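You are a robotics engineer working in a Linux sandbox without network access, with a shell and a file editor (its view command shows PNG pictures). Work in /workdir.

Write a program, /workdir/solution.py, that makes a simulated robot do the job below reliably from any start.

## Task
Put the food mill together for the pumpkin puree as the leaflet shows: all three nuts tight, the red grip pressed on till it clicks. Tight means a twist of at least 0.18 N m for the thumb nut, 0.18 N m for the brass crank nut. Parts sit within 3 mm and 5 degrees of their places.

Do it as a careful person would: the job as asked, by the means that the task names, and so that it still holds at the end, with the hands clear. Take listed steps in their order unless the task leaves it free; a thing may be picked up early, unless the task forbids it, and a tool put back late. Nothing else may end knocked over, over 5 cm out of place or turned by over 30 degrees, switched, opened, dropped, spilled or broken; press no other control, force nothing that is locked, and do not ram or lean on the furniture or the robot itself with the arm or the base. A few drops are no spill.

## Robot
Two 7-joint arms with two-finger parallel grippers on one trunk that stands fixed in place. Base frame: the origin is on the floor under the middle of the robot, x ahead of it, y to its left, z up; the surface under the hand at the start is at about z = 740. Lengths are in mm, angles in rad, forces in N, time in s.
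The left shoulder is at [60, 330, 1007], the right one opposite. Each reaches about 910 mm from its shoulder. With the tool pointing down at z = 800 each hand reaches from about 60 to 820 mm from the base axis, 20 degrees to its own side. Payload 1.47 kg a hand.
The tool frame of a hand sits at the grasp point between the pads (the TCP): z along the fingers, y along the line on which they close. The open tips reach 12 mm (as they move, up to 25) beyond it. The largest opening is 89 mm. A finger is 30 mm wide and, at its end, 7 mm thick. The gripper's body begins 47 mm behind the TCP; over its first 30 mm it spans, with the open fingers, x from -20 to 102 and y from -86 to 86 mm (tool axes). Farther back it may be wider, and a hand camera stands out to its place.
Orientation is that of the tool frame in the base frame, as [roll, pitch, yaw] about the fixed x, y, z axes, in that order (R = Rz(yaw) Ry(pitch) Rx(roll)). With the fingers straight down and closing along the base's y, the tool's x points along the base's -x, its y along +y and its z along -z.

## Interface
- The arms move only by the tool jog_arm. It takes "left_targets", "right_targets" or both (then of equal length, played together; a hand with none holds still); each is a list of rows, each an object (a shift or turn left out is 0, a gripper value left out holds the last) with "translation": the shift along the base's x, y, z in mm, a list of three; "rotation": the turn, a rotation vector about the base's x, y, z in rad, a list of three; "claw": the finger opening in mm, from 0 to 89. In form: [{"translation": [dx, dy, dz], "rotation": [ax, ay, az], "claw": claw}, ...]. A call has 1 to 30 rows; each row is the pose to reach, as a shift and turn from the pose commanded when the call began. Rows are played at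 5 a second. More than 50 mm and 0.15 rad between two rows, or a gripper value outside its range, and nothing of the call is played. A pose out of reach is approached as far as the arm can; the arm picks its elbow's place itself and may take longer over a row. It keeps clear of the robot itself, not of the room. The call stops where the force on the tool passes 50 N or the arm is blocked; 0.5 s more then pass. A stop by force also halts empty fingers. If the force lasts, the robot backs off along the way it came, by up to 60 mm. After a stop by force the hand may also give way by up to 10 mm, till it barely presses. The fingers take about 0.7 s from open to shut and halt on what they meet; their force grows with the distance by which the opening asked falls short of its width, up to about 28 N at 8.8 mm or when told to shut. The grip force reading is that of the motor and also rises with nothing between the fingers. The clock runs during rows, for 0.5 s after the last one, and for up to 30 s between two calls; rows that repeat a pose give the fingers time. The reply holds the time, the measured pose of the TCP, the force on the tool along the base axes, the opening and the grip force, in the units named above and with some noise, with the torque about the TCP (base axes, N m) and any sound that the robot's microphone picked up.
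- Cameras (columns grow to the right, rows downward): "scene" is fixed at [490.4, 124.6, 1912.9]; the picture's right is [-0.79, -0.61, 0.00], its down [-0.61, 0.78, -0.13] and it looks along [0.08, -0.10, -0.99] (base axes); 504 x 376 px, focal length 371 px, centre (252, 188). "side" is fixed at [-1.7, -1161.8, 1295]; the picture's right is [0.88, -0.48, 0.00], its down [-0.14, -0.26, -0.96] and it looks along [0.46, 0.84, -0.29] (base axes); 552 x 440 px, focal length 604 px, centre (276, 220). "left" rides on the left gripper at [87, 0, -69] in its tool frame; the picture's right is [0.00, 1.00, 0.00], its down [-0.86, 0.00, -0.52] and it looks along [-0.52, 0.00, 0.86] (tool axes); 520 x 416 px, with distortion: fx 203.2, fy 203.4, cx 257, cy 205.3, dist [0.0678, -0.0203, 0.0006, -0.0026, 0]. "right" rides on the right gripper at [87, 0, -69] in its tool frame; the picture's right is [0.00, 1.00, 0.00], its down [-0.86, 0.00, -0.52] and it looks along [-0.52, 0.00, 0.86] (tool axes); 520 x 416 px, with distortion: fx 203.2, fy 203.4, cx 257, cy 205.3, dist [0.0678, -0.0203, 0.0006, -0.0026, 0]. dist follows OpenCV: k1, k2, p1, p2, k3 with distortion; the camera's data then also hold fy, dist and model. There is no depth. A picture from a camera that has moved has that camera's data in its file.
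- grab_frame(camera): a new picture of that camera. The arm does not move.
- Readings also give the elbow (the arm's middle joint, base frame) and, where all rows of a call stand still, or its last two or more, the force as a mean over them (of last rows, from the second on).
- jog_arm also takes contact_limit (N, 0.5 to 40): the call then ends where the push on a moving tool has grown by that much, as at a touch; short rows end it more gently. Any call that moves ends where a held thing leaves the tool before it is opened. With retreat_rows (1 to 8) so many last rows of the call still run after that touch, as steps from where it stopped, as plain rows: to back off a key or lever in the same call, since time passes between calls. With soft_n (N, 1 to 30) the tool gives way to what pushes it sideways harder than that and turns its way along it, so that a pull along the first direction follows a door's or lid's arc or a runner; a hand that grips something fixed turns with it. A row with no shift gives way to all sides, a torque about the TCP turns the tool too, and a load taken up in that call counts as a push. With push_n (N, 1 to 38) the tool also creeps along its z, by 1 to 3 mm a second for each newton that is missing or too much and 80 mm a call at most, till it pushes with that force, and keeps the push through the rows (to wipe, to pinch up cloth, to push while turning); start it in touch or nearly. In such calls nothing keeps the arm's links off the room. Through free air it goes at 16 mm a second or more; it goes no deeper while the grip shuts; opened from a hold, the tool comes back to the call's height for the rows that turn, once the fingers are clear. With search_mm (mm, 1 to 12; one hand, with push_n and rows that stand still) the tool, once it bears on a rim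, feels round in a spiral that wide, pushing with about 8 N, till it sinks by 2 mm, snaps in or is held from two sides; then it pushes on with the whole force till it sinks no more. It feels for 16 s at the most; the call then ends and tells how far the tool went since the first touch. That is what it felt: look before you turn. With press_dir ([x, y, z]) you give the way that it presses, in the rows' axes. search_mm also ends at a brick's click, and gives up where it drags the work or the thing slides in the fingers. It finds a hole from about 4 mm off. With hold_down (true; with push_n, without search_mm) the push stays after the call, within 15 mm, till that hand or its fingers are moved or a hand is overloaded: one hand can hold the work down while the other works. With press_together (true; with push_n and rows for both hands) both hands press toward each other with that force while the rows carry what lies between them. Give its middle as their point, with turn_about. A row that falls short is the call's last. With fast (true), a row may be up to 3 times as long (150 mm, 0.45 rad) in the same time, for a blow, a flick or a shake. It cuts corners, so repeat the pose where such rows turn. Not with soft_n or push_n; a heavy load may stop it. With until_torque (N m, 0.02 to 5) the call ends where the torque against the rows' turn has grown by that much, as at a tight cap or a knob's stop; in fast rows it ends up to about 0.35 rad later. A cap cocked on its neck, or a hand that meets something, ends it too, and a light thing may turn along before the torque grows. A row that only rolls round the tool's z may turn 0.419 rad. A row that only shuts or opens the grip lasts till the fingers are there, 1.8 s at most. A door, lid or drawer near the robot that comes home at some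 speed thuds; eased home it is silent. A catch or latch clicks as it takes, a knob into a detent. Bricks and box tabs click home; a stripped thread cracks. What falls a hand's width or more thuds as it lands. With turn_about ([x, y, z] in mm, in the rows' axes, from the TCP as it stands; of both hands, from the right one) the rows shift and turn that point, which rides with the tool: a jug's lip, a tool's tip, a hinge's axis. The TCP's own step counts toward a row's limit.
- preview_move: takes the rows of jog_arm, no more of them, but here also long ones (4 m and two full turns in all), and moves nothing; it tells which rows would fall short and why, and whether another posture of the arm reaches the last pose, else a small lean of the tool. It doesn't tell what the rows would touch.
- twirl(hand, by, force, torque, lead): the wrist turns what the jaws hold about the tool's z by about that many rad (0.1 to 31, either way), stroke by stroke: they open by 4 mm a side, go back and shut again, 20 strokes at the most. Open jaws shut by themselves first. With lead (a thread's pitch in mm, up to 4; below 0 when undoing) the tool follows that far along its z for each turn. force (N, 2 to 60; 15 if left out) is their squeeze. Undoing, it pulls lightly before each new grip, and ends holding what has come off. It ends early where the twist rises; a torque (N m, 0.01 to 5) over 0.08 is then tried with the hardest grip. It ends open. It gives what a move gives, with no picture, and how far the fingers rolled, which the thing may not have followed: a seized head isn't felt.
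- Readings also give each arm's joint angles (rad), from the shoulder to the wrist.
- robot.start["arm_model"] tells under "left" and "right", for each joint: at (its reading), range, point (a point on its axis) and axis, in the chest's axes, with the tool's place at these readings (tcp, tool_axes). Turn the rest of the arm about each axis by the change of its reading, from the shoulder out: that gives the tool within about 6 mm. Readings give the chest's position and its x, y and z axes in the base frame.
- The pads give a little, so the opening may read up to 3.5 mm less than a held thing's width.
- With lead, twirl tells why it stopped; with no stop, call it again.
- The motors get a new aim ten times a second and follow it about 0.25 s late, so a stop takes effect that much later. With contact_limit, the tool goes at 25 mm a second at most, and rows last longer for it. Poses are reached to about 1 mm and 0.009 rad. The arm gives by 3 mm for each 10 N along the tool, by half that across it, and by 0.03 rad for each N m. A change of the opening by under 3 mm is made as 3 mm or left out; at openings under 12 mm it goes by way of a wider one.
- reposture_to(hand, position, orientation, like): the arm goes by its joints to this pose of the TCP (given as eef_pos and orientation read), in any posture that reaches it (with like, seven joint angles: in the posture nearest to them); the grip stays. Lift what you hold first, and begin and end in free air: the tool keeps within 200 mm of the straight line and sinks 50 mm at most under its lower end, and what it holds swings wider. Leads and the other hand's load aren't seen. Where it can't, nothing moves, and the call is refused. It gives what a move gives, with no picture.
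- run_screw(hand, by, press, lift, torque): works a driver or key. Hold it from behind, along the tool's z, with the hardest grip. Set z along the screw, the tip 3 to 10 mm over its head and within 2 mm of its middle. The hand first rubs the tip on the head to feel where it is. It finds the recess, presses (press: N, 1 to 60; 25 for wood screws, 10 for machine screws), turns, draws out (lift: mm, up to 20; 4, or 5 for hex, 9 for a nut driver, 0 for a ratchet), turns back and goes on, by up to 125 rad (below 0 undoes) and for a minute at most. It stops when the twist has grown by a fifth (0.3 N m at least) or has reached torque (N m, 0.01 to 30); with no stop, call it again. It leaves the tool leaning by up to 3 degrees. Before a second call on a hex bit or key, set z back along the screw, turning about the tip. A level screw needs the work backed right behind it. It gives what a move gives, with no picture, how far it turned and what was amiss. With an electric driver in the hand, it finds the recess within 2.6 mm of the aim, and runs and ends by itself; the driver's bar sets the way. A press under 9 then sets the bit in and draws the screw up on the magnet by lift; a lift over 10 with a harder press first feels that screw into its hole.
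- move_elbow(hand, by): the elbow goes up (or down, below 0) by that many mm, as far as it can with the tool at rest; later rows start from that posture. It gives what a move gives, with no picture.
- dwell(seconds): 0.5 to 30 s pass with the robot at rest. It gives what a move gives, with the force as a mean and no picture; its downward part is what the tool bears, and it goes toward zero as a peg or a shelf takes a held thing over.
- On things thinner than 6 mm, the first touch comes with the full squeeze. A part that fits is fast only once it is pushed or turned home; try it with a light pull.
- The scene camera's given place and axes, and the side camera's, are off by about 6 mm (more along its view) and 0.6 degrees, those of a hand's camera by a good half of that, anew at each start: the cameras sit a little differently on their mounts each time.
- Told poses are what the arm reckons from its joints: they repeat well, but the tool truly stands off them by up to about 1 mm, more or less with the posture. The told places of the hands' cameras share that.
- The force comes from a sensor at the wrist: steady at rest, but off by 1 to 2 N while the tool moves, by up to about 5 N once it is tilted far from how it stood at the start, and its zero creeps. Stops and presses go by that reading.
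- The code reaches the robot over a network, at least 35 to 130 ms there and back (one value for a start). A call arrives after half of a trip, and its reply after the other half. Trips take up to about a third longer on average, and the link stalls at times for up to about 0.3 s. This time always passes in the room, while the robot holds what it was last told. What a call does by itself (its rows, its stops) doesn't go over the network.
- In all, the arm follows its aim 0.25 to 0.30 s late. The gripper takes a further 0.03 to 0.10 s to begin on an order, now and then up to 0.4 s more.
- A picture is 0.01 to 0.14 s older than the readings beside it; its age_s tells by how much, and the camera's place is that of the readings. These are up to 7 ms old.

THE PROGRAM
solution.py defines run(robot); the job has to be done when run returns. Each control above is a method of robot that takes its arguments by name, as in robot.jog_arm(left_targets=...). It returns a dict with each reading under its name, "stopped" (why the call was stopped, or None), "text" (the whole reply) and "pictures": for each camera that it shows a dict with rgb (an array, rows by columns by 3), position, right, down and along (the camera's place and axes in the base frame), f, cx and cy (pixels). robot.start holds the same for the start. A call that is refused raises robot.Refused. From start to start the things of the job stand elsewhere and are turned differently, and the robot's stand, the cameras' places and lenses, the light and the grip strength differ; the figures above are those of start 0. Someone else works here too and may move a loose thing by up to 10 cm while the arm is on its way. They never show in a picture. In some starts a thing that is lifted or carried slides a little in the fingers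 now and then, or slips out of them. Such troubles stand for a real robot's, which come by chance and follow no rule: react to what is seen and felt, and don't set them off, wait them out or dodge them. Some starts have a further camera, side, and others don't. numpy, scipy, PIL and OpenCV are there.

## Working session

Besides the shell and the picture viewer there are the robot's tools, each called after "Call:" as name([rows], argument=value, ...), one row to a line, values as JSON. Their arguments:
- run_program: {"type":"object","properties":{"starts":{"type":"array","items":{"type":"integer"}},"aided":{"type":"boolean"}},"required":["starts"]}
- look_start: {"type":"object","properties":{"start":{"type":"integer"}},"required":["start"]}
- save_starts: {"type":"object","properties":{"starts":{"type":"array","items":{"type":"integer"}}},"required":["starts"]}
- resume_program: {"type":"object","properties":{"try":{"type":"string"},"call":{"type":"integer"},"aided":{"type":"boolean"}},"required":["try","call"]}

Start 0 reads:
time: 0.0
left_eef_pos: [375.2, 112.2, 1074.2]
left_orientation: [-3.141, 0.0, 3.141]
left_wrist_force: [0.0, 0.0, 0.0]
left_torque: [0.0, 0.0, 0.0]
left_finger_gap: 88.8
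left_grasp_force: 0.0
left_joint angles: [0.909, -0.337, -0.253, 2.059, -0.084, 1.408, -2.457]
left_elbow: [40.0, 377.1, 1300.1]
right_eef_pos: [348.1, -179.9, 1107.7]
right_orientation: [-3.141, 0.0, 3.141]
right_wrist_force: [0.0, 0.0, 0.0]
right_torque: [0.0, 0.0, 0.0]
right_finger_gap: 88.8
right_grasp_force: 0.1
right_joint angles: [1.096, -0.576, -0.428, 2.103, -0.227, 1.573, -2.41]
right_elbow: [24.7, -446.0, 1279.0]
chest position: [0.2, -0.0, 1007.0]
chest axes: [[1.0, 0.0, 0.0], [0.0, 1.0, 0.0], [0.0, 0.0, 1.0]]
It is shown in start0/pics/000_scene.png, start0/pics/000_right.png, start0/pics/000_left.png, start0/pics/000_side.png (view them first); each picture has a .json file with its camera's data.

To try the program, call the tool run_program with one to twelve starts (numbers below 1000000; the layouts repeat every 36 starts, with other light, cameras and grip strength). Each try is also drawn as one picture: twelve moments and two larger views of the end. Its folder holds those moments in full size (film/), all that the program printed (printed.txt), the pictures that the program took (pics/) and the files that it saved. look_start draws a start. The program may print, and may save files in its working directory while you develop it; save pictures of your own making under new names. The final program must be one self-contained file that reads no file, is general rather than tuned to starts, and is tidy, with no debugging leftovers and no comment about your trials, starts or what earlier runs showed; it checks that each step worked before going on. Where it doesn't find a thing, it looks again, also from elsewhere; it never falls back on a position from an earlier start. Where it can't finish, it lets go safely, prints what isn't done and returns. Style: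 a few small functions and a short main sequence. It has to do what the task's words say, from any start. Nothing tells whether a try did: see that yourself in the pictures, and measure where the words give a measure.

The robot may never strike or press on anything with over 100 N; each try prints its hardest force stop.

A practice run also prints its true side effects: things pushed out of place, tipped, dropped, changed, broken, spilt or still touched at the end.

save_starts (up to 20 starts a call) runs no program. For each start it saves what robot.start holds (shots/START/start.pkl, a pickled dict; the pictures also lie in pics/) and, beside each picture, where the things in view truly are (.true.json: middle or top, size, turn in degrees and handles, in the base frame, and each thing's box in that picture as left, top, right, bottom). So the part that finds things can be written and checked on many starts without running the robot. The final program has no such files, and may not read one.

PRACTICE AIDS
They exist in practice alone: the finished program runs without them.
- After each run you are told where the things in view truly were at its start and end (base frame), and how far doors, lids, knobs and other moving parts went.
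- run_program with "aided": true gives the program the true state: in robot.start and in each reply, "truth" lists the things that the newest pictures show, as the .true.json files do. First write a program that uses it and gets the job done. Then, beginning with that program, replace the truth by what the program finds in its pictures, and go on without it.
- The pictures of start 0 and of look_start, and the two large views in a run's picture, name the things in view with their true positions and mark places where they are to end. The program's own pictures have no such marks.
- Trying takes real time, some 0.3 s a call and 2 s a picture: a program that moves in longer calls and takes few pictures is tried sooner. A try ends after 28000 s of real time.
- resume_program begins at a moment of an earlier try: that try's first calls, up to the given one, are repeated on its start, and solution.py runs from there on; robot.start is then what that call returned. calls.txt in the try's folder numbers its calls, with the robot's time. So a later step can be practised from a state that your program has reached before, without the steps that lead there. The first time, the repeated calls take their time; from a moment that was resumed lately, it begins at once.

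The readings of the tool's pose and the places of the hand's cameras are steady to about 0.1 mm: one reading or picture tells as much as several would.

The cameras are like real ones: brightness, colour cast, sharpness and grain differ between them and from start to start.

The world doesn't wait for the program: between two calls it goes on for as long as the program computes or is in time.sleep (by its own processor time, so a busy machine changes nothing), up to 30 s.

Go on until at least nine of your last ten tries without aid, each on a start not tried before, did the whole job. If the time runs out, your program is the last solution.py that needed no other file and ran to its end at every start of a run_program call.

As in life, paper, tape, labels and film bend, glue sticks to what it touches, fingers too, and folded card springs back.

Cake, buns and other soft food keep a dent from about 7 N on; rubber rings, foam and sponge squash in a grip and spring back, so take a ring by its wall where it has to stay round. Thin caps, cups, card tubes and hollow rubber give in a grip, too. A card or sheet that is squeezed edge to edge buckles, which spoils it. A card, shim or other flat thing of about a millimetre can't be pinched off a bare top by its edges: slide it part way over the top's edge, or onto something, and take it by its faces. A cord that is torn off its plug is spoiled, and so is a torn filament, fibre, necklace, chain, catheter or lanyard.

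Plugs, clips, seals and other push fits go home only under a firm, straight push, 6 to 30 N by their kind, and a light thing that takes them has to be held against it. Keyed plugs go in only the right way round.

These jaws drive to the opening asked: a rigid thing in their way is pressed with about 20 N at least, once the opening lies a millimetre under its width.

```bash
cd /workdir; ls -laR . | head -50; for f in start0/pics/*.json; do echo $f; cat $f; echo; done; nproc; free -g; python3 -c "import cv2, scipy, numpy; print(cv2.__version__, scipy.__version__, numpy.__version__)"
```

```text
.:
total 16
drwxr-xr-x  4 agent agent 4096 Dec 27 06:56 .
drwxr-xr-x 22 root  root  4096 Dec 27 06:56 ..
drwxr-xr-x  2 agent agent 4096 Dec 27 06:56 pics
drwxr-xr-x  3 agent agent 4096 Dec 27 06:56 start0

./pics:
total 8
drwxr-xr-x 2 agent agent 4096 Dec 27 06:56 .
drwxr-xr-x 4 agent agent 4096 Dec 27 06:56 ..

./start0:
total 12
drwxr-xr-x 3 agent agent 4096 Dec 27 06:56 .
drwxr-xr-x 4 agent agent 4096 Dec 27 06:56 ..
drwxr-xr-x 2 agent agent 4096 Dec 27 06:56 pics

./start0/pics:
total 1212
drwxr-xr-x 2 agent agent   4096 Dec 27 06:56 .
drwxr-xr-x 3 agent agent   4096 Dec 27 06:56 ..
-rw-r--r-- 1 agent agent    269 Jan  1  1970 000_left.json
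-rw-r--r-- 1 agent agent 238388 Jan  1  1970 000_left.png
-rw-r--r-- 1 agent agent    273 Jan  1  1970 000_right.json
-rw-r--r-- 1 agent agent 299119 Jan  1  1970 000_right.png
-rw-r--r-- 1 agent agent    197 Jan  1  1970 000_scene.json
-rw-r--r-- 1 agent agent 284508 Jan  1  1970 000_scene.png
-rw-r--r-- 1 agent agent    197 Jan  1  1970 000_side.json
-rw-r--r-- 1 agent agent 381999 Jan  1  1970 000_side.png
start0/pics/000_left.json
{"position": [289.0, 113.0, 1142.5], "right": [-0.0008, 1.0, 0.001], "down": [0.856, 0.0002, 0.5169], "along": [0.5169, 0.0013, -0.856], "f": 203.2, "cx": 257.0, "cy": 205.3, "fy": 203.4, "dist": [0.0678, -0.0203, 0.0006, -0.0026, 0], "model": "radial", "age_s": 0.107}
start0/pics/000_right.json
{"position": [261.5, -180.4, 1176.7], "right": [-0.0006, 1.0, 0.0007], "down": [0.8563, 0.0002, 0.5165], "along": [0.5165, 0.0009, -0.8563], "f": 203.2, "cx": 257.0, "cy": 205.3, "fy": 203.4, "dist": [0.0678, -0.0203, 0.0006, -0.0026, 0], "model": "radial", "age_s": 0.092}
start0/pics/000_scene.json
{"position": [490.4, 124.6, 1912.9], "right": [-0.7892, -0.6141, 0.0], "down": [-0.6087, 0.7823, -0.1322], "along": [0.0812, -0.1043, -0.9912], "f": 371.3, "cx": 252.0, "cy": 188.0, "age_s": 0.122}
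start0/pics/000_side.json
{"position": [-1.7, -1161.8, 1295.0], "right": [0.8786, -0.4776, 0.0], "down": [-0.1398, -0.2572, -0.9562], "along": [0.4567, 0.8401, -0.2927], "f": 604.4, "cx": 276.0, "cy": 220.0, "age_s": 0.119}
2
               total        used        free      shared  buff/cache   available
Mem:               3           0           3           0           0           3
Swap:              0           0           0
4.12.0 1.16.1 2.3.5
```

View /workdir/start0/pics/000_scene.png

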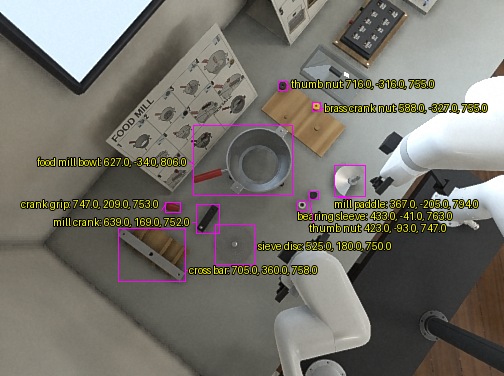

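View /workdir/start0/pics/000_right.png

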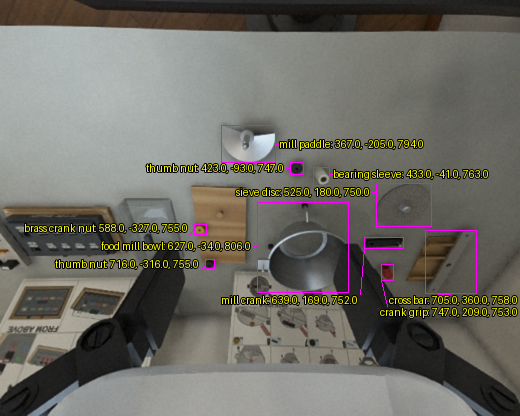

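View /workdir/start0/pics/000_left.png

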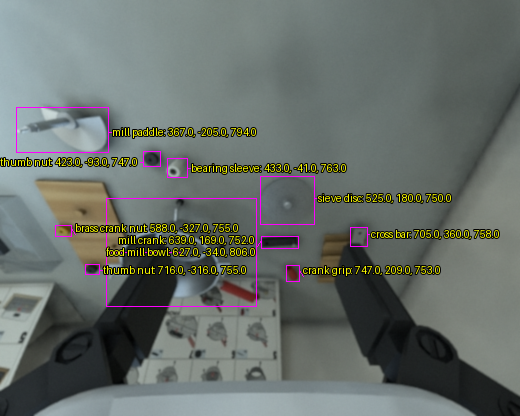

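View /workdir/start0/pics/000_side.png

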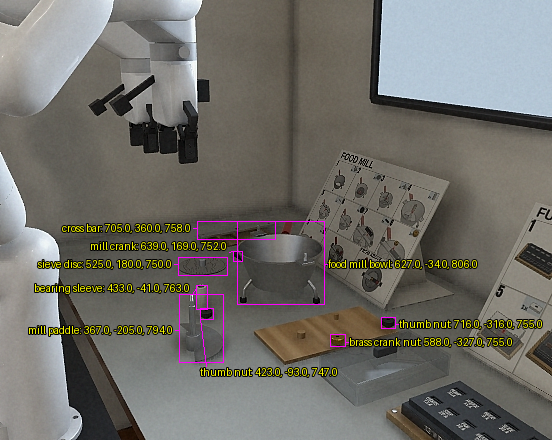

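Call:
save_starts(starts=[0,1,2,3,4,5,6,7,8,9,10,11,12,13,14,15,16,17,18,19])

```text
shots/0: start.pkl, pics/000_scene.true.json, pics/000_right.true.json, pics/000_left.true.json, pics/000_side.true.json
shots/1: start.pkl, pics/000_scene.true.json, pics/000_right.true.json, pics/000_left.true.json, pics/000_side.true.json
shots/2: start.pkl, pics/000_scene.true.json, pics/000_right.true.json, pics/000_left.true.json, pics/000_side.true.json
shots/3: start.pkl, pics/000_scene.true.json, pics/000_right.true.json, pics/000_left.true.json, pics/000_side.true.json
shots/4: start.pkl, pics/000_scene.true.json, pics/000_right.true.json, pics/000_left.true.json, pics/000_side.true.json
shots/5: start.pkl, pics/000_scene.true.json, pics/000_right.true.json, pics/000_left.true.json, pics/000_side.true.json
shots/6: start.pkl, pics/000_scene.true.json, pics/000_right.true.json, pics/000_left.true.json, pics/000_side.true.json
shots/7: start.pkl, pics/000_scene.true.json, pics/000_right.true.json, pics/000_left.true.json, pics/000_side.true.json
shots/8: start.pkl, pics/000_scene.true.json, pics/000_right.true.json, pics/000_left.true.json, pics/000_side.true.json
shots/9: start.pkl, pics/000_scene.true.json, pics/000_right.true.json, pics/000_left.true.json, pics/000_side.true.json
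shots/10: start.pkl, pics/000_scene.true.json, pics/000_right.true.json, pics/000_left.true.json, pics/000_side.true.json
shots/11: start.pkl, pics/000_scene.true.json, pics/000_right.true.json, pics/000_left.true.json, pics/000_side.true.json
shots/12: start.pkl, pics/000_scene.true.json, pics/000_right.true.json, pics/000_left.true.json, pics/000_side.true.json
shots/13: start.pkl, pics/000_scene.true.json, pics/000_right.true.json, pics/000_left.true.json, pics/000_side.true.json
shots/14: start.pkl, pics/000_scene.true.json, pics/000_right.true.json, pics/000_left.true.json, pics/000_side.true.json
shots/15: start.pkl, pics/000_scene.true.json, pics/000_right.true.json, pics/000_left.true.json, pics/000_side.true.json
shots/16: start.pkl, pics/000_scene.true.json, pics/000_right.true.json, pics/000_left.true.json, pics/000_side.true.json
shots/17: start.pkl, pics/000_scene.true.json, pics/000_right.true.json, pics/000_left.true.json, pics/000_side.true.json
shots/18: start.pkl, pics/000_scene.true.json, pics/000_right.true.json, pics/000_left.true.json, pics/000_side.true.json
shots/19: start.pkl, pics/000_scene.true.json, pics/000_right.true.json, pics/000_left.true.json, pics/000_side.true.json
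```

Call:
look_start(start=1)

```text
time: 0.0
left_eef_pos: [368.4, 131.2, 1117.2]
left_orientation: [3.141, 0.0, -3.141]
left_wrist_force: [0.0, 0.0, 0.0]
left_torque: [0.0, 0.0, 0.0]
left_finger_gap: 88.8
left_grasp_force: 0.1
left_joint angles: [0.937, -0.379, -0.284, 1.967, -0.103, 1.539, -2.466]
left_elbow: [35.0, 387.9, 1298.0]
right_eef_pos: [394.5, -241.6, 1052.0]
right_orientation: [-3.141, 0.002, 3.142]
right_wrist_force: [0.0, 0.0, 0.0]
right_torque: [0.0, 0.0, 0.0]
right_finger_gap: 88.8
right_grasp_force: 0.0
right_joint angles: [1.312, -0.705, -0.761, 2.204, -0.464, 1.496, -2.421]
right_elbow: [53.9, -494.9, 1254.9]
chest position: [0.2, -0.0, 1007.1]
chest axes: [[1.0, -0.0002, 0.0], [0.0002, 1.0, 0.0], [0.0, 0.0, 1.0]]
pictures: runs/002_start1/pics/000_scene.png, runs/002_start1/pics/000_right.png, runs/002_start1/pics/000_left.png, runs/002_start1/pics/000_side.png
```

```bash
cd /workdir; ls shots/0 shots/0/pics; cat shots/0/pics/000_scene.true.json; echo; python3 -c "
import pickle
s=pickle.load(open('shots/0/start.pkl','rb'))
for k,v in s.items():
    if k!='pictures': print(k, repr(v))
for k,v in s['pictures'].items(): print(k,{a:(b if a!='rgb' else b.shape) for a,b in v.items()})
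"
```

```text
shots/0:
pics
start.pkl

shots/0/pics:
000_left.json
000_left.png
000_left.true.json
000_right.json
000_right.png
000_right.true.json
000_scene.json
000_scene.png
000_scene.true.json
000_side.json
000_side.png
000_side.true.json
{"time_s": 0.0, "things": [{"name": "food mill bowl", "centre": [627.0, -34.0, 806.0], "size": [289.0, 224.0, 132.0], "yaw": -90.0, "tilt": 0, "foot_top_z": [740.0, 872.0], "box": [193, 125, 292, 195]}, {"name": "sieve disc", "centre": [525.0, 180.0, 750.0], "size": [121.0, 121.0, 21.0], "yaw": -105.0, "tilt": 0, "foot_top_z": [740.0, 761.0], "box": [215, 224, 254, 264]}, {"name": "mill paddle", "centre": [367.0, -205.0, 794.0], "size": [110.0, 78.0, 108.0], "yaw": -109.0, "tilt": 0, "foot_top_z": [740.0, 848.0], "box": [334, 165, 365, 196]}, {"name": "bearing sleeve", "centre": [433.0, -41.0, 763.0], "size": [22.0, 22.0, 47.0], "yaw": 40.0, "tilt": 0, "foot_top_z": [740.0, 787.0], "box": [297, 201, 306, 210]}, {"name": "cross bar", "centre": [705.0, 360.0, 758.0], "size": [238.0, 28.0, 6.0], "yaw": 3.0, "tilt": 0, "foot_top_z": [755.0, 761.0], "box": [118, 228, 185, 281]}, {"name": "mill crank", "centre": [639.0, 169.0, 752.0], "size": [91.0, 24.0, 25.0], "yaw": 95.0, "tilt": 0, "foot_top_z": [740.0, 765.0], "box": [196, 204, 219, 233]}, {"name": "thumb nut", "centre": [716.0, -316.0, 755.0], "size": [26.0, 26.0, 15.0], "yaw": -76.0, "tilt": 0, "foot_top_z": [748.0, 763.0], "box": [278, 81, 287, 90]}, {"name": "thumb nut", "centre": [423.0, -93.0, 747.0], "size": [26.0, 26.0, 15.0], "yaw": -55.0, "tilt": 0, "foot_top_z": [740.0, 755.0], "box": [309, 191, 318, 199]}, {"name": "brass crank nut", "centre": [588.0, -327.0, 755.0], "size": [26.0, 26.0, 15.0], "yaw": -39.0, "tilt": 0, "foot_top_z": [748.0, 763.0], "box": [312, 102, 320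, 111]}, {"name": "crank grip", "centre": [747.0, 209.0, 753.0], "size": [28.0, 28.0, 42.0], "yaw": -154.0, "tilt": 83, "foot_top_z": [737.0, 770.0], "box": [165, 202, 180, 212]}]}
stopped None
text 'time: 0.0\nleft_eef_pos: [375.2, 112.2, 1074.2]\nleft_orientation: [-3.141, 0.0, 3.141]\nleft_wrist_force: [0.0, 0.0, 0.0]\nleft_torque: [0.0, 0.0, 0.0]\nleft_finger_gap: 88.8\nleft_grasp_force: 0.0\nleft_joint angles: [0.909, -0.337, -0.253, 2.059, -0.084, 1.408, -2.457]\nleft_elbow: [40.0, 377.1, 1300.1]\nright_eef_pos: [348.1, -179.9, 1107.7]\nright_orientation: [-3.141, 0.0, 3.141]\nright_wrist_force: [0.0, 0.0, 0.0]\nright_torque: [0.0, 0.0, 0.0]\nright_finger_gap: 88.8\nright_grasp_force: 0.1\nright_joint angles: [1.096, -0.576, -0.428, 2.103, -0.227, 1.573, -2.41]\nright_elbow: [24.7, -446.0, 1279.0]\nchest position: [0.2, -0.0, 1007.0]\nchest axes: [[1.0, 0.0, 0.0], [0.0, 1.0, 0.0], [0.0, 0.0, 1.0]]'
time 0.0
left_eef_pos [375.2, 112.2, 1074.2]
left_orientation [-3.141, 0.0, 3.141]
left_wrist_force [0.0, 0.0, 0.0]
left_torque [0.0, 0.0, 0.0]
left_finger_gap 88.8
left_grasp_force 0.0
left_joint angles [0.909, -0.337, -0.253, 2.059, -0.084, 1.408, -2.457]
left_elbow [40.0, 377.1, 1300.1]
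right_eef_pos [348.1, -179.9, 1107.7]
right_orientation [-3.141, 0.0, 3.141]
right_wrist_force [0.0, 0.0, 0.0]
right_torque [0.0, 0.0, 0.0]
right_finger_gap 88.8
right_grasp_force 0.1
right_joint angles [1.096, -0.576, -0.428, 2.103, -0.227, 1.573, -2.41]
right_elbow [24.7, -446.0, 1279.0]
chest position [0.2, -0.0, 1007.0]
chest axes [[1.0, 0.0, 0.0], [0.0, 1.0, 0.0], [0.0, 0.0, 1.0]]
arm_model {'left': {'at': [0.90862, -0.3365, -0.2522, 2.06036, -0.08395, 1.40831, -2.45795], 'range': [[-3.05433, 3.05433], [-2.02458, 2.05949], [-3.05433, 3.05433], [-0.05236, 3.15905], [-3.05433, 3.05433], [-1.65806, 3.10669], [-3.05433, 3.05433]], 'point': [[60.0, 330.0, 0.0], [60.0, 330.0, 0.0], [0.5, 406.3, 276.6], [40.4, 376.5, 293.4], [316.2, 160.2, 314.2], [316.2, 160.2, 314.2], [375.1, 112.2, 217.2]], 'axis': [[0.0, 0.0, -1.0], [0.7887, 0.6148, 0.0], [0.203, -0.2604, -0.9439], [0.6189, 0.7811, -0.0824], [-0.7651, 0.6233, 0.1616], [0.6316, 0.7753, 0.0003], [-0.0003, -0.0002, 1.0]], 'slides': [False, False, False, False, False, False, False], 'tcp': [375.2, 112.2, 67.4], 'tool_axes': [[-1.0, 0.0, -0.0003], [0.0, 1.0, 0.0002], [0.0003, 0.0002, -1.0]]}, 'right': {'at': [1.09607, -0.57509, -0.42726, 2.10312, -0.22742, 1.57184, -2.41013], 'range': [[-3.05433, 3.05433], [-2.02458, 2.05949], [-3.05433, 3.05433], [-0.05236, 3.15905], [-3.05433, 3.05433], [-1.65806, 3.10669], [-3.05433, 3.05433]], 'point': [[60.0, -330.0, 0.0], [60.0, -330.0, 0.0], [-12.8, -471.8, 245.9], [24.8, -446.0, 271.9], [291.5, -230.4, 347.6], [291.5, -230.4, 347.6], [348.0, -179.7, 250.5]], 'axis': [[0.0, 0.0, 1.0], [-0.8894, 0.4571, 0.0], [-0.2486, -0.4838, 0.8391], [-0.6505, 0.7252, 0.2254], [0.7445, 0.6676, 0.0006], [-0.6676, 0.7445, -0.0001], [-0.0003, -0.0004, -1.0]], 'slides': [False, False, False, False, False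, False, False], 'tcp': [348.0, -179.8, 100.7], 'tool_axes': [[-1.0, 0.0004, 0.0003], [0.0004, 1.0, -0.0004], [-0.0003, -0.0004, -1.0]]}}
scene {'position': array([ 490.4,  124.6, 1912.9]), 'right': array([-0.7892, -0.6141,  0.    ]), 'down': array([-0.6087,  0.7823, -0.1322]), 'along': array([ 0.0812, -0.1043, -0.9912]), 'f': 371.3, 'cx': 252.0, 'cy': 188.0, 'age_s': 0.122, 'rgb': (376, 504, 3)}
right {'position': array([ 261.5, -180.4, 1176.7]), 'right': array([-6.e-04,  1.e+00,  7.e-04]), 'down': array([8.563e-01, 2.000e-04, 5.165e-01]), 'along': array([ 0.5165,  0.0009, -0.8563]), 'f': 203.2, 'cx': 257.0, 'cy': 205.3, 'fy': 203.4, 'dist': array([ 0.0678, -0.0203,  0.0006, -0.0026,  0.    ]), 'model': 'radial', 'age_s': 0.092, 'rgb': (416, 520, 3)}
left {'position': array([ 289. ,  113. , 1142.5]), 'right': array([-8.e-04,  1.e+00,  1.e-03]), 'down': array([8.560e-01, 2.000e-04, 5.169e-01]), 'along': array([ 0.5169,  0.0013, -0.856 ]), 'f': 203.2, 'cx': 257.0, 'cy': 205.3, 'fy': 203.4, 'dist': array([ 0.0678, -0.0203,  0.0006, -0.0026,  0.    ]), 'model': 'radial', 'age_s': 0.107, 'rgb': (416, 520, 3)}
side {'position': array([   -1.7, -1161.8,  1295. ]), 'right': array([ 0.8786, -0.4776,  0.    ]), 'down': array([-0.1398, -0.2572, -0.9562]), 'along': array([ 0.4567,  0.8401, -0.2927]), 'f': 604.4, 'cx': 276.0, 'cy': 220.0, 'age_s': 0.119, 'rgb': (440, 552, 3)}
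```

View /workdir/runs/002_start1/pics/000_scene.png

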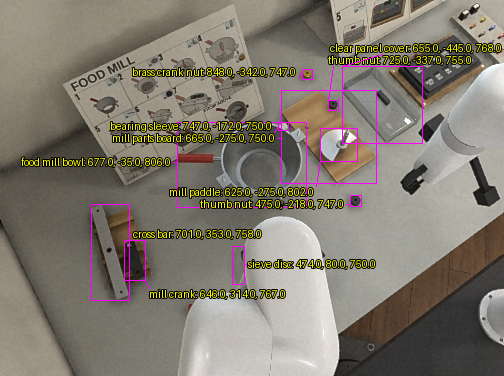

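Call:
save_starts(starts=[20,21,22,23,24,25,26,27,28,29,30,31,32,33,34,35,36,37,38,39])

```text
shots/20: start.pkl, pics/000_scene.true.json, pics/000_right.true.json, pics/000_left.true.json, pics/000_side.true.json
shots/21: start.pkl, pics/000_scene.true.json, pics/000_right.true.json, pics/000_left.true.json, pics/000_side.true.json
shots/22: start.pkl, pics/000_scene.true.json, pics/000_right.true.json, pics/000_left.true.json, pics/000_side.true.json
shots/23: start.pkl, pics/000_scene.true.json, pics/000_right.true.json, pics/000_left.true.json, pics/000_side.true.json
shots/24: start.pkl, pics/000_scene.true.json, pics/000_right.true.json, pics/000_left.true.json, pics/000_side.true.json
shots/25: start.pkl, pics/000_scene.true.json, pics/000_right.true.json, pics/000_left.true.json, pics/000_side.true.json
shots/26: start.pkl, pics/000_scene.true.json, pics/000_right.true.json, pics/000_left.true.json, pics/000_side.true.json
shots/27: start.pkl, pics/000_scene.true.json, pics/000_right.true.json, pics/000_left.true.json, pics/000_side.true.json
shots/28: start.pkl, pics/000_scene.true.json, pics/000_right.true.json, pics/000_left.true.json, pics/000_side.true.json
shots/29: start.pkl, pics/000_scene.true.json, pics/000_right.true.json, pics/000_left.true.json, pics/000_side.true.json
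shots/30: start.pkl, pics/000_scene.true.json, pics/000_right.true.json, pics/000_left.true.json, pics/000_side.true.json
shots/31: start.pkl, pics/000_scene.true.json, pics/000_right.true.json, pics/000_left.true.json, pics/000_side.true.json
shots/32: start.pkl, pics/000_scene.true.json, pics/000_right.true.json, pics/000_left.true.json, pics/000_side.true.json
shots/33: start.pkl, pics/000_scene.true.json, pics/000_right.true.json, pics/000_left.true.json, pics/000_side.true.json
shots/34: start.pkl, pics/000_scene.true.json, pics/000_right.true.json, pics/000_left.true.json, pics/000_side.true.json
shots/35: start.pkl, pics/000_scene.true.json, pics/000_right.true.json, pics/000_left.true.json, pics/000_side.true.json
shots/36: start.pkl, pics/000_scene.true.json, pics/000_right.true.json, pics/000_left.true.json, pics/000_side.true.json
shots/37: start.pkl, pics/000_scene.true.json, pics/000_right.true.json, pics/000_left.true.json, pics/000_side.true.json
shots/38: start.pkl, pics/000_scene.true.json, pics/000_right.true.json, pics/000_left.true.json, pics/000_side.true.json
shots/39: start.pkl, pics/000_scene.true.json, pics/000_right.true.json, pics/000_left.true.json, pics/000_side.true.json
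```

```bash
cd /workdir; mkdir -p dev v; cat > dev/tab.py <<'E'
import json,glob,sys,os
for s in range(40):
    th={}
    for c in ['scene','left','right','side']:
        f=f'shots/{s}/pics/000_{c}.true.json'
        if not os.path.exists(f): continue
        for t in json.load(open(f))['things']:
            th[(t['name'],tuple(t['centre']))]=t
    print('---',s, 'side' if os.path.exists(f'shots/{s}/pics/000_side.png') else '')
    for k in sorted(th):
        t=th[k]
        print('  %-18s %s sz%s yaw %s tilt %s z%s'%(t['name'],[int(a) for a in t['centre']],[int(a) for a in t['size']],t['yaw'],t['tilt'],t['foot_top_z']), {a:b for a,b in t.items() if a not in('name','centre','size','yaw','tilt','foot_top_z','box')} or '')
E
python3 dev/tab.py | head -120
```

```text
--- 0 side
  bearing sleeve     [433, -41, 763] sz[22, 22, 47] yaw 40.0 tilt 0 z[740.0, 787.0] 
  brass crank nut    [588, -327, 755] sz[26, 26, 15] yaw -39.0 tilt 0 z[748.0, 763.0] 
  crank grip         [747, 209, 753] sz[28, 28, 42] yaw -154.0 tilt 83 z[737.0, 770.0] 
  cross bar          [705, 360, 758] sz[238, 28, 6] yaw 3.0 tilt 0 z[755.0, 761.0] 
  food mill bowl     [627, -34, 806] sz[289, 224, 132] yaw -90.0 tilt 0 z[740.0, 872.0] 
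  mill crank         [639, 169, 752] sz[91, 24, 25] yaw 95.0 tilt 0 z[740.0, 765.0] 
  mill paddle        [367, -205, 794] sz[110, 78, 108] yaw -109.0 tilt 0 z[740.0, 848.0] 
  sieve disc         [525, 180, 750] sz[121, 121, 21] yaw -105.0 tilt 0 z[740.0, 761.0] 
  thumb nut          [423, -93, 747] sz[26, 26, 15] yaw -55.0 tilt 0 z[740.0, 755.0] 
  thumb nut          [716, -316, 755] sz[26, 26, 15] yaw -76.0 tilt 0 z[748.0, 763.0] 
--- 1 side
  bearing sleeve     [747, -172, 750] sz[22, 22, 47] yaw -2.0 tilt 90 z[736.0, 765.0] 
  brass crank nut    [848, -342, 747] sz[26, 26, 15] yaw 160.0 tilt 0 z[740.0, 755.0] 
  clear panel cover  [655, -445, 768] sz[196, 110, 56] yaw 0.0 tilt 0 z[740.0, 796.0] 
  crank grip         [469, 247, 753] sz[28, 28, 42] yaw 57.0 tilt 83 z[737.0, 770.0] 
  cross bar          [701, 353, 758] sz[238, 28, 6] yaw -12.0 tilt 0 z[755.0, 761.0] 
  food mill bowl     [677, -35, 806] sz[289, 224, 132] yaw -90.0 tilt 0 z[740.0, 872.0] 
  mill crank         [646, 314, 767] sz[91, 24, 25] yaw -12.0 tilt 0 z[755.0, 780.0] 
  mill paddle        [625, -275, 802] sz[110, 78, 108] yaw -90.0 tilt 0 z[748.0, 856.0] 
  mill parts board   [665, -275, 750] sz[130, 250, 20] yaw -90.0 tilt 0 z[740.0, 760.0] 
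  sieve disc         [474, 80, 750] sz[121, 121, 21] yaw -88.0 tilt 0 z[740.0, 761.0] 
  thumb nut          [475, -218, 747] sz[26, 26, 15] yaw -103.0 tilt 0 z[740.0, 755.0] 
  thumb nut          [725, -337, 755] sz[26, 26, 15] yaw 0.0 tilt 0 z[748.0, 763.0] 
--- 2 side
  bearing sleeve     [759, -210, 750] sz[22, 22, 47] yaw 92.0 tilt 90 z[736.0, 765.0] 
  brass crank nut    [863, -291, 747] sz[26, 26, 15] yaw -73.0 tilt 0 z[740.0, 755.0] 
  crank grip         [643, 248, 753] sz[28, 28, 42] yaw 116.0 tilt 82 z[732.0, 774.0] 
  cross bar          [597, 385, 758] sz[238, 28, 6] yaw 6.0 tilt 0 z[755.0, 761.0] 
  food mill bowl     [627, 16, 806] sz[289, 224, 132] yaw -90.0 tilt 0 z[740.0, 872.0] 
  mill crank         [711, 282, 752] sz[91, 24, 25] yaw 69.0 tilt 0 z[740.0, 765.0] 
  mill paddle        [631, -243, 802] sz[110, 78, 108] yaw 177.0 tilt 0 z[748.0, 856.0] 
  ribbed rest        [600, 360, 747] sz[100, 180, 15] yaw -84.0 tilt 0 z[740.0, 755.0] 
  sieve disc         [538, 213, 750] sz[121, 121, 21] yaw -87.0 tilt 0 z[740.0, 761.0] 
  thumb nut          [454, 38, 747] sz[26, 26, 15] yaw 118.0 tilt 0 z[740.0, 755.0] 
  thumb nut          [483, -236, 755] sz[26, 26, 15] yaw -110.0 tilt 0 z[748.0, 763.0] 
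--- 3 side
  bearing sleeve     [668, -161, 771] sz[22, 22, 47] yaw 83.0 tilt 0 z[748.0, 795.0] 
  brass crank nut    [805, -267, 747] sz[26, 26, 15] yaw 69.0 tilt 0 z[740.0, 755.0] 
  crank grip         [709, 281, 753] sz[28, 28, 42] yaw 21.0 tilt 83 z[737.0, 770.0] 
  cross bar          [605, 411, 758] sz[238, 28, 6] yaw -1.0 tilt 0 z[755.0, 761.0] 
  food mill bowl     [614, 55, 806] sz[289, 224, 132] yaw -91.0 tilt 0 z[740.0, 872.0] 
  mill crank         [690, 482, 752] sz[91, 24, 25] yaw 0.0 tilt 0 z[740.0, 765.0] 
  mill paddle        [560, -228, 802] sz[110, 78, 108] yaw 10.0 tilt 0 z[748.0, 856.0] 
  ribbed rest        [605, 386, 747] sz[100, 180, 15] yaw -91.0 tilt 0 z[740.0, 755.0] 
  sieve disc         [545, 255, 750] sz[121, 121, 21] yaw -90.0 tilt 0 z[740.0, 761.0] 
  thumb nut          [548, -141, 755] sz[26, 26, 15] yaw 142.0 tilt 0 z[748.0, 763.0] 
  thumb nut          [782, -203, 747] sz[26, 26, 15] yaw -7.0 tilt 0 z[740.0, 755.0] 
--- 4 side
  bearing sleeve     [611, -269, 771] sz[22, 22, 47] yaw 161.0 tilt 0 z[748.0, 795.0] 
  brass crank nut    [599, -156, 752] sz[26, 26, 15] yaw -172.0 tilt 90 z[735.0, 769.0] 
  clear panel cover  [605, -395, 768] sz[196, 110, 56] yaw 0.0 tilt 0 z[740.0, 796.0] 
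  crank grip         [709, 199, 753] sz[28, 28, 42] yaw -26.0 tilt 82 z[732.0, 774.0] 
  cross bar          [585, 376, 758] sz[238, 28, 6] yaw 14.0 tilt 0 z[755.0, 761.0] 
  food mill bowl     [627, 15, 806] sz[289, 224, 132] yaw -90.0 tilt 0 z[740.0, 872.0] 
  mill crank         [654, 295, 756] sz[91, 24, 25] yaw 124.0 tilt 4 z[740.0, 772.0] 
  mill paddle        [500, -263, 802] sz[110, 78, 108] yaw -16.0 tilt 0 z[748.0, 856.0] 
  mill parts board   [615, -234, 750] sz[130, 250, 20] yaw -89.0 tilt 0 z[740.0, 760.0] 
  ribbed rest        [591, 352, 747] sz[100, 180, 15] yaw -76.0 tilt 0 z[740.0, 755.0] 
  sieve disc         [438, 127, 750] sz[121, 121, 21] yaw -101.0 tilt 0 z[740.0, 761.0] 
  thumb nut          [599, -211, 755] sz[26, 26, 15] yaw 3.0 tilt 0 z[748.0, 763.0] 
  thumb nut          [877, -241, 747] sz[26, 26, 15] yaw 149.0 tilt 0 z[740.0, 755.0] 
--- 5 side
  bearing sleeve     [849, -202, 763] sz[22, 22, 47] yaw 148.0 tilt 0 z[740.0, 787.0] 
  brass crank nut    [494, 87, 747] sz[26, 26, 15] yaw 86.0 tilt 0 z[740.0, 755.0] 
  crank grip         [604, 528, 753] sz[28, 28, 42] yaw -135.0 tilt 83 z[737.0, 770.0] 
  cross bar          [680, 418, 758] sz[238, 28, 6] yaw -8.0 tilt 0 z[755.0, 761.0] 
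  food mill bowl     [677, 66, 806] sz[289, 224, 132] yaw -90.0 tilt 0 z[740.0, 872.0] 
  mill crank         [781, 293, 752] sz[91, 24, 25] yaw 175.0 tilt 0 z[740.0, 765.0] 
  mill paddle        [686, -142, 802] sz[110, 78, 108] yaw -173.0 tilt 0 z[748.0, 856.0] 
  sieve disc         [490, 223, 750] sz[121, 121, 21] yaw -70.0 tilt 0 z[740.0, 761.0] 
  thumb nut          [545, -111, 750] sz[26, 26, 15] yaw -127.0 tilt 31 z[735.0, 765.0] 
  thumb nut          [808, -277, 747] sz[26, 26, 15] yaw -11.0 tilt 0 z[740.0, 755.0] 
--- 6 side
  bearing sleeve     [490, -320, 771] sz[22, 22, 47] yaw -162.0 tilt 0 z[748.0, 795.0] 
  brass crank nut    [485, -93, 747] sz[26, 26, 15] yaw -71.0 tilt 0 z[740.0, 755.0] 
  crank grip         [650, 389, 753] sz[28, 28, 42] yaw 5.0 tilt 83 z[737.0, 770.0] 
  cross bar          [615, 325, 758] sz[238, 28, 6] yaw 0.0 tilt 0 z[755.0, 761.0] 
  food mill bowl     [644, -46, 806] sz[289, 224, 132] yaw -91.0 tilt 0 z[740.0, 872.0] 
  mill crank         [688, 166, 752] sz[91, 24, 25] yaw -158.0 tilt 0 z[740.0, 765.0] 
  mill paddle        [597, -307, 802] sz[110, 78, 108] yaw 86.0 tilt 0 z[748.0, 856.0] 
  sieve disc         [423, 37, 750] sz[121, 121, 21] yaw -79.0 tilt 0 z[740.0, 761.0] 
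  thumb nut          [668, -309, 755] sz[26, 26, 15] yaw 148.0 tilt 0 z[748.0, 763.0] 
  thumb nut          [817, -312, 747] sz[26, 26, 15] yaw -65.0 tilt 0 z[740.0, 755.0] 
--- 7 side
  bearing sleeve     [419, -236, 763] sz[22, 22, 47] yaw 59.0 tilt 0 z[740.0, 787.0] 
  brass crank nut    [765, -439, 747] sz[26, 26, 15] yaw 10.0 tilt 0 z[740.0, 755.0] 
  clear panel cover  [605, -495, 768] sz[196, 110, 56] yaw 0.0 tilt 0 z[740.0, 796.0] 
  crank grip         [615, 116, 753] sz[28, 28, 42] yaw 68.0 tilt 83 z[737.0, 770.0] 
  cross bar          [552, 313, 758] sz[238, 28, 6] yaw 32.0 tilt 0 z[755.0, 761.0] 
  food mill bowl     [627, -88, 806] sz[289, 224, 132] yaw -91.0 tilt 0 z[740.0, 872.0] 
  mill crank         [661, 279, 764] sz[91, 24, 25] yaw -16.0 tilt 15 z[740.0, 788.0] 
  mill paddle        [565, -340, 802] sz[110, 78, 108] yaw -101.0 tilt 0 z[748.0, 856.0] 
  mill parts board   [622, -323, 750] sz[130, 250, 20] yaw -92.0 tilt 0 z[740.0, 760.0] 
  ribbed rest        [566, 292, 747] sz[100, 180, 15] yaw -58.0 tilt 0 z[740.0, 755.0] 
  sieve disc         [437, 29, 750] sz[121, 121, 21] yaw -70.0 tilt 0 z[740.0, 761.0] 
  thumb nut          [445, -166, 747] sz[26, 26, 15] yaw -154.0 tilt 0 z[740.0, 755.0] 
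  thumb nut          [879, -390, 747] sz[26, 26, 15] yaw -26.0 tilt 0 z[740.0, 755.0] 
--- 8 side
  bearing sleeve     [492, -226, 771] sz[22, 22, 47] yaw 21.0 tilt 0 z[748.0, 795.0] 
  brass crank nut    [686, -222, 755] sz[26, 26, 15] yaw -48.0 tilt 0 z[748.0, 763.0] 
  clear panel cover  [605, -445, 768] sz[196, 110, 56] yaw 0.0 tilt 0 z[740.0, 796.0] 
  crank grip         [623, 155, 753] sz[28, 28, 42] yaw -109.0 tilt 83 z[737.0, 770.0] 
  cross bar          [623, 356, 758] sz[238, 28, 6] yaw 11.0 tilt 0 z[755.0, 761.0] 
  food mill bowl     [627, -35, 806] sz[289, 224, 132] yaw -90.0 tilt 0 z[740.0, 872.0] 
  mill crank         [677, 298, 765] sz[91, 24, 25] yaw 9.0 tilt 10 z[745.0, 786.0] 
  mill paddle        [505, -294, 802] sz[110, 78, 108] yaw 179.0 tilt 0 z[748.0, 856.0] 
  mill parts board   [615, -275, 750] sz[130, 250, 20] yaw -90.0 tilt 0 z[740.0, 760.0] 
  sieve disc         [438, 109, 750] sz[121, 121, 21] yaw -105.0 tilt 0 z[740.0, 761.0] 
  thumb nut          [567, -364, 747] sz[26, 26, 15] yaw 2.0 tilt 0 z[740.0, 755.0] 
  thumb nut          [762, -320, 747] sz[26, 26, 15] yaw -53.0 tilt 0 z[740.0, 755.0] 
--- 9 side
  bearing sleeve     [484, -27, 763] sz[22, 22, 47] yaw -166.0 tilt 0 z[740.0, 787.0] 
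  brass crank nut    [394, -127, 747] sz[26, 26, 15] yaw 57.0 tilt 0 z[740.0, 755.0] 
  crank grip         [771, 279, 753] sz[28, 28, 42] yaw -129.0 tilt 83 z[737.0, 770.0] 
  cross bar          [709, 444, 758] sz[238, 28, 6] yaw -14.0 tilt 0 z[755.0, 761.0] 
  food mill bowl     [677, 65, 806] sz[289, 224, 132] yaw -90.0 tilt 0 z[740.0, 872.0] 
  mill crank         [614, 406, 766] sz[91, 24, 25] yaw 179.0 tilt 17 z[740.0, 791.0] 
  mill paddle        [873, -242, 794] sz[110, 78, 108] yaw 87.0 tilt 0 z[740.0, 848.0] 
  sieve disc         [544, 259, 750] sz[121, 121, 21] yaw -92.0 tilt 0 z[740.0, 761.0] Traceback (most recent call last):
  File "/workdir/dev/tab.py", line 12, in <module>
    print('  %-18s %s sz%s yaw %s tilt %s z%s'%(t['name'],[int(a) for a in t['centre']],[int(a) for a in t['size']],t['yaw'],t['tilt'],t['foot_top_z']), {a:b for a,b in t.items() if a not in('name','centre','size','yaw','tilt','foot_top_z','box')} or '')
    ~~~~~^^^^^^^^^^^^^^^^^^^^^^^^^^^^^^^^^^^^^^^^^^^^^^^^^^^^^^^^^^^^^^^^^^^^^^^^^^^^^^^^^^^^^^^^^^^^^^^^^^^^^^^^^^^^^^^^^^^^^^^^^^^^^^^^^^^^^^^^^^^^^^^^^^^^^^^^^^^^^^^^^^^^^^^^^^^^^^^^^^^^^^^^^^^^^^^^^^^^^^^^^^^^^^^^^^^^^^^^^^^^^^^^^^^^^^^^^^^^^^^^^^^^^
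BrokenPipeError: [Errno 32] Broken pipe
```

```bash
cd /workdir; cat > dev/truth.py <<'E'
import json,os
def things(s):
    th={}
    for c in ['scene','left','right','side']:
        f=f'/workdir/shots/{s}/pics/000_{c}.true.json'
        if not os.path.exists(f): continue
        for t in json.load(open(f))['things']:
            th[(t['name'],tuple(t['centre']))]=t
    return [th[k] for k in sorted(th)]
E
cat > dev/tab.py <<'E'
from truth import *
names=['food mill bowl','sieve disc','mill paddle','bearing sleeve','cross bar','mill crank','crank grip','brass crank nut','thumb nut']
def f(t): return '%d,%d,%d/%d'%(*t['centre'],t['yaw'])+('/T%d'%t['tilt'] if t['tilt'] else '')
for s in range(37):
    T=things(s)
    print(s,'S' if os.path.exists(f'/workdir/shots/{s}/pics/000_side.png') else '-',' | '.join(n.split()[-1][:3]+' '+' & '.join(f(t) for t in T if t['name']==n) for n in names))
E
python3 dev/tab.py | tail -28
```

```text
9 S bow 677,65,806/-90 | dis 544,259,750/-92 | pad 873,-242,794/87 | sle 484,-27,763/-166 | bar 709,444,758/-14 | cra 614,406,766/179/T17 | gri 771,279,753/-129/T83 | nut 394,-127,747/57 | nut 492,-81,747/-148 & 696,-176,755/-73
10 S bow 677,-34,806/-90 | dis 641,168,750/-90 | pad 621,-267,802/87 | sle 489,44,763/81 | bar 678,325,758/-1 | cra 631,276,767/-1 | gri 646,413,753/-173/T83 | nut 787,-370,752/9/T90 | nut 525,-62,747/124 & 550,-303,755/105
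11 S bow 628,-38,806/-89 | dis 545,155,750/-90 | pad 584,-306,802/-53 | sle 394,-130,763/88 | bar 680,336,758/-24 | cra 734,211,752/-160 | gri 421,215,753/8/T83 | nut 698,-313,755/95 | nut 469,-174,747/41 & 801,-340,747/-70
12 S bow 677,66,806/-90 | dis 491,230,750/-53 | pad 625,-175,802/-90 | sle 527,79,763/148 | bar 659,454,758/-28 | cra 595,431,767/-28 | gri 696,256,753/123/T83 | nut 447,-145,747/-121 | nut 446,-7,747/130 & 649,-259,747/-89
13 S bow 627,14,806/-90 | dis 663,227,750/-75 | pad 470,-242,802/-146 | sle 584,-269,771/-48 | bar 726,412,758/-2 | cra 526,419,752/-179 | gri 463,139,753/128/T83 | nut 894,-245,747/118 | nut 705,-199,755/146 & 792,-250,747/93
14 S bow 727,115,806/-90 | dis 642,321,750/-92 | pad 557,-166,794/73/T18 | sle 903,-149,763/72 | bar 715,475,758/0 | cra 667,540,752/13 | gri 748,344,753/74/T83 | nut 631,-63,755/-113 | nut 547,86,747/130 & 760,-162,755/89
15 S bow 627,15,806/-90 | dis 549,210,750/-92 | pad 510,-196,795/-51/T12 | sle 615,-189,771/-109 | bar 635,373,758/0 | cra 681,429,752/8 | gri 432,-34,753/117/T83 | nut 476,-110,747/-46 | nut 754,-303,747/-14 & 869,-261,747/-51
16 S bow 637,-91,806/-87 | dis 456,12,750/-92 | pad 575,-356,802/-163 | sle 424,-142,763/57 | bar 599,300,758/-18 | cra 689,168,752/-176 | gri 602,130,753/29/T83 | nut 879,-341,747/-50 | nut 463,-277,750/7/T24 & 689,-351,755/169
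17 S bow 629,9,806/-89 | dis 531,215,750/-100 | pad 575,-225,802/-90 | sle 739,-344,763/80 | bar 615,375,758/0 | cra 682,449,752/-138 | gri 701,252,753/106/T83 | nut 358,-188,747/117 | nut 476,-28,747/-177 & 786,-280,747/-13
18 S bow 627,66,806/-90 | dis 500,267,750/-80 | pad 629,-197,802/-37 | sle 374,52,763/77 | bar 584,459,758/3 | cra 578,396,766/-177/T11 | gri 613,290,753/-82/T83 | nut 507,-183,755/179 | nut 428,-6,747/-38 & 727,-191,755/71
19 S bow 677,116,806/-90 | dis 579,310,750/-88 | pad 627,-146,802/-16 | sle 444,65,763/15 | bar 583,488,758/16 | cra 733,342,752/5 | gri 493,95,753/-108/T83 | nut 763,-178,755/19 | nut 528,-109,755/-175 & 897,-135,747/-18
20 S bow 677,-85,806/-90 | dis 501,13,750/-69 | pad 545,-371,802/171 | sle 800,-450,763/63 | bar 597,274,758/2 | cra 636,369,752/-5 | gri 742,104,753/117/T83 | nut 655,-337,755/83 | nut 643,-268,755/-105 & 713,-344,755/-51
21 S bow 628,-94,806/-90 | dis 571,108,750/-90 | pad 377,-272,794/-176 | sle 601,-385,771/-14 | bar 671,271,758/-7 | cra 603,365,752/-166 | gri 456,242,753/-37/T83 | nut 671,-292,755/29 | nut 474,-113,747/77 & 623,-338,755/-4
22 S bow 649,60,806/-88 | dis 468,240,750/-110 | pad 461,-186,802/117 | sle 728,-255,763/-178 | bar 681,452,758/-19 | cra 621,419,767/-19 | gri 635,298,753/-119/T83 | nut 880,-256,747/-127 | nut 562,-219,755/-5 & 682,-174,755/-170
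23 S bow 627,15,806/-90 | dis 453,170,750/-100 | pad 533,-234,802/-90 | sle 464,-249,771/92 | bar 613,366,758/3 | cra 631,320,767/-168 | gri 674,455,753/-145/T83 | nut 813,-270,747/167 | nut 460,-68,747/-13 & 645,-279,755/83
24 S bow 668,52,806/-89 | dis 476,215,750/-90 | pad 526,-190,795/-38/T11 | sle 679,-255,763/-23 | bar 684,459,758/-6 | cra 745,254,752/166 | gri 509,80,753/-66/T83 | nut 652,-160,755/117 | nut 790,-282,747/-26 & 850,-246,747/16
25 S bow 677,-35,806/-90 | dis 506,82,750/-86 | pad 586,-298,802/-91 | sle 505,-335,771/-155 | bar 780,351,758/18 | cra 740,279,767/173 | gri 646,180,753/-152/T83 | nut 506,-255,755/-165 | nut 500,-143,747/59 & 663,-224,749/-14/T17
26 S bow 677,15,806/-90 | dis 511,151,750/-94 | pad 541,-249,802/-116 | sle 754,-181,771/-68 | bar 665,375,758/0 | cra 683,437,752/27 | gri 672,212,753/-167/T83 | nut 698,-224,755/142 | nut 535,-50,747/177 & 896,-331,747/28
27 S bow 627,16,806/-90 | dis 529,222,750/-96 | pad 441,-244,802/-155 | sle 421,-49,763/-96 | bar 546,380,758/-1 | cra 577,447,752/6 | gri 715,232,753/-113/T83 | nut 588,-253,755/56 | nut 701,-257,747/-118 & 781,-231,747/23
28 S bow 619,-47,806/-91 | dis 576,194,750/-113 | pad 529,-319,802/160 | sle 584,-232,771/-91 | bar 572,367,758/2 | cra 528,316,767/2 | gri 725,229,753/32/T83 | nut 806,-350,747/110 | nut 672,-288,755/-20 & 672,-236,755/-90
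29 S bow 610,-96,806/-88 | dis 547,116,750/-84 | pad 575,-325,802/-90 | sle 506,-303,771/-85 | bar 625,295,758/17 | cra 730,250,757/52 | gri 443,-100,753/109/T83 | nut 811,-403,747/-43 | nut 368,-197,747/180 & 669,-408,747/-4
30 S bow 677,-35,806/-90 | dis 502,60,750/-106 | pad 534,-275,802/114 | sle 874,-324,763/71 | bar 634,337,758/8 | cra 755,250,752/40 | gri 666,438,753/-121/T83 | nut 737,-286,755/16 | nut 490,-62,747/-78 & 716,-222,752/4/T52
31 S bow 644,1,806/-89 | dis 463,203,750/-100 | pad 395,-252,794/-165 | sle 651,-229,771/13 | bar 599,373,758/1 | cra 631,455,752/89 | gri 652,207,761/-85 | nut 494,-68,747/-13 | nut 600,-309,747/-156 & 732,-203,755/125
32 S bow 627,-35,806/-90 | dis 456,98,750/-90 | pad 389,-296,794/175 | sle 414,-50,763/68 | bar 664,364,758/-38 | cra 673,251,757/2/T6 | gri 652,151,753/82/T83 | nut 669,-269,749/-31/T15 | nut 434,-372,752/-170/T44 & 825,-325,747/-90
33 S bow 627,11,806/-88 | dis 439,145,750/-114 | pad 539,-250,802/-75 | sle 714,-308,763/66 | bar 606,369,758/-1 | cra 587,447,752/39 | gri 782,260,753/2/T83 | nut 643,-307,747/-17 | nut 705,-178,755/-89 & 783,-317,747/-41
34 S bow 677,-35,806/-90 | dis 596,167,750/-87 | pad 423,-38,794/97 | sle 512,-316,750/82/T90 | bar 654,323,758/-1 | cra 735,371,752/-5 | gri 732,167,753/-105/T83 | nut 605,-359,747/72 | nut 620,-218,755/143 & 799,-258,751/-88/T37
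35 S bow 469,-3,806/7 | dis 607,237,750/-94 | pad 454,-266,794/76/T18 | sle 406,-174,763/-29 | bar 563,409,758/-9 | cra 462,374,763/-21/T13 | gri 692,22,753/-150/T83 | nut 822,-283,747/-145 | nut 655,-253,755/-143 & 717,-34,747/50
36 S bow 627,-35,806/-90 | dis 525,180,750/-105 | pad 367,-205,794/-109 | sle 433,-41,763/40 | bar 705,360,758/3 | cra 639,169,752/95 | gri 747,209,753/-154/T83 | nut 588,-327,755/-39 | nut 423,-93,747/-55 & 716,-316,755/-76
```

```bash
cd /workdir; cat > solution.py <<'E'
import numpy as np, pickle, time
from scipy.spatial.transform import Rotation as Rot
from PIL import Image
DOWN=np.diag([-1.,1,-1])
def rz(a): return Rot.from_rotvec([0,0,a]).as_matrix()
def ry(a): return Rot.from_rotvec([0,a,0]).as_matrix()
def run(robot):
    st=dict(robot.start)
    def pose(h): return np.array(st[h+'_eef_pos']), Rot.from_euler('xyz',st[h+'_orientation']).as_matrix()
    def move(h,p,R,claw=None):
        p0,R0=pose(h)
        d=np.array(p)-p0; r=Rot.from_matrix(R@R0.T).as_rotvec()
        n=int(max(np.linalg.norm(d)/40,np.linalg.norm(r)/0.13))+1
        rows=[dict(translation=list(d*(i+1)/n),rotation=list(r*(i+1)/n)) for i in range(n)]
        if claw is not None:
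            for q in rows:q['claw']=claw
        t=time.time()
        o=robot.jog_arm(**{h+'_targets':rows}); st.update(o); print(o['text'], list(o.get('pictures',{}).keys()), time.time()-t)
    def shot(c,name):
        t=time.time()
        o=robot.grab_frame(camera=c); print(o.keys(), o['text'], time.time()-t)
        Image.fromarray(o['pictures'][c]['rgb']).save(name+'.png')
    move('right',[348,-350,1100],DOWN)
    move('left',[700,100,1000],ry(-0.3)@DOWN,0)
    shot('left','a')
    move('left',[740,100,960],ry(-0.3)@DOWN,89)
    shot('left','b')
    move('left',[740,-20,960],ry(-0.3)@DOWN,89)
    shot('left','c')
    move('left',[740,-140,960],ry(-0.3)@DOWN,89)
    shot('left','d')
    shot('scene','e')
E
```

```text
(no output)
```

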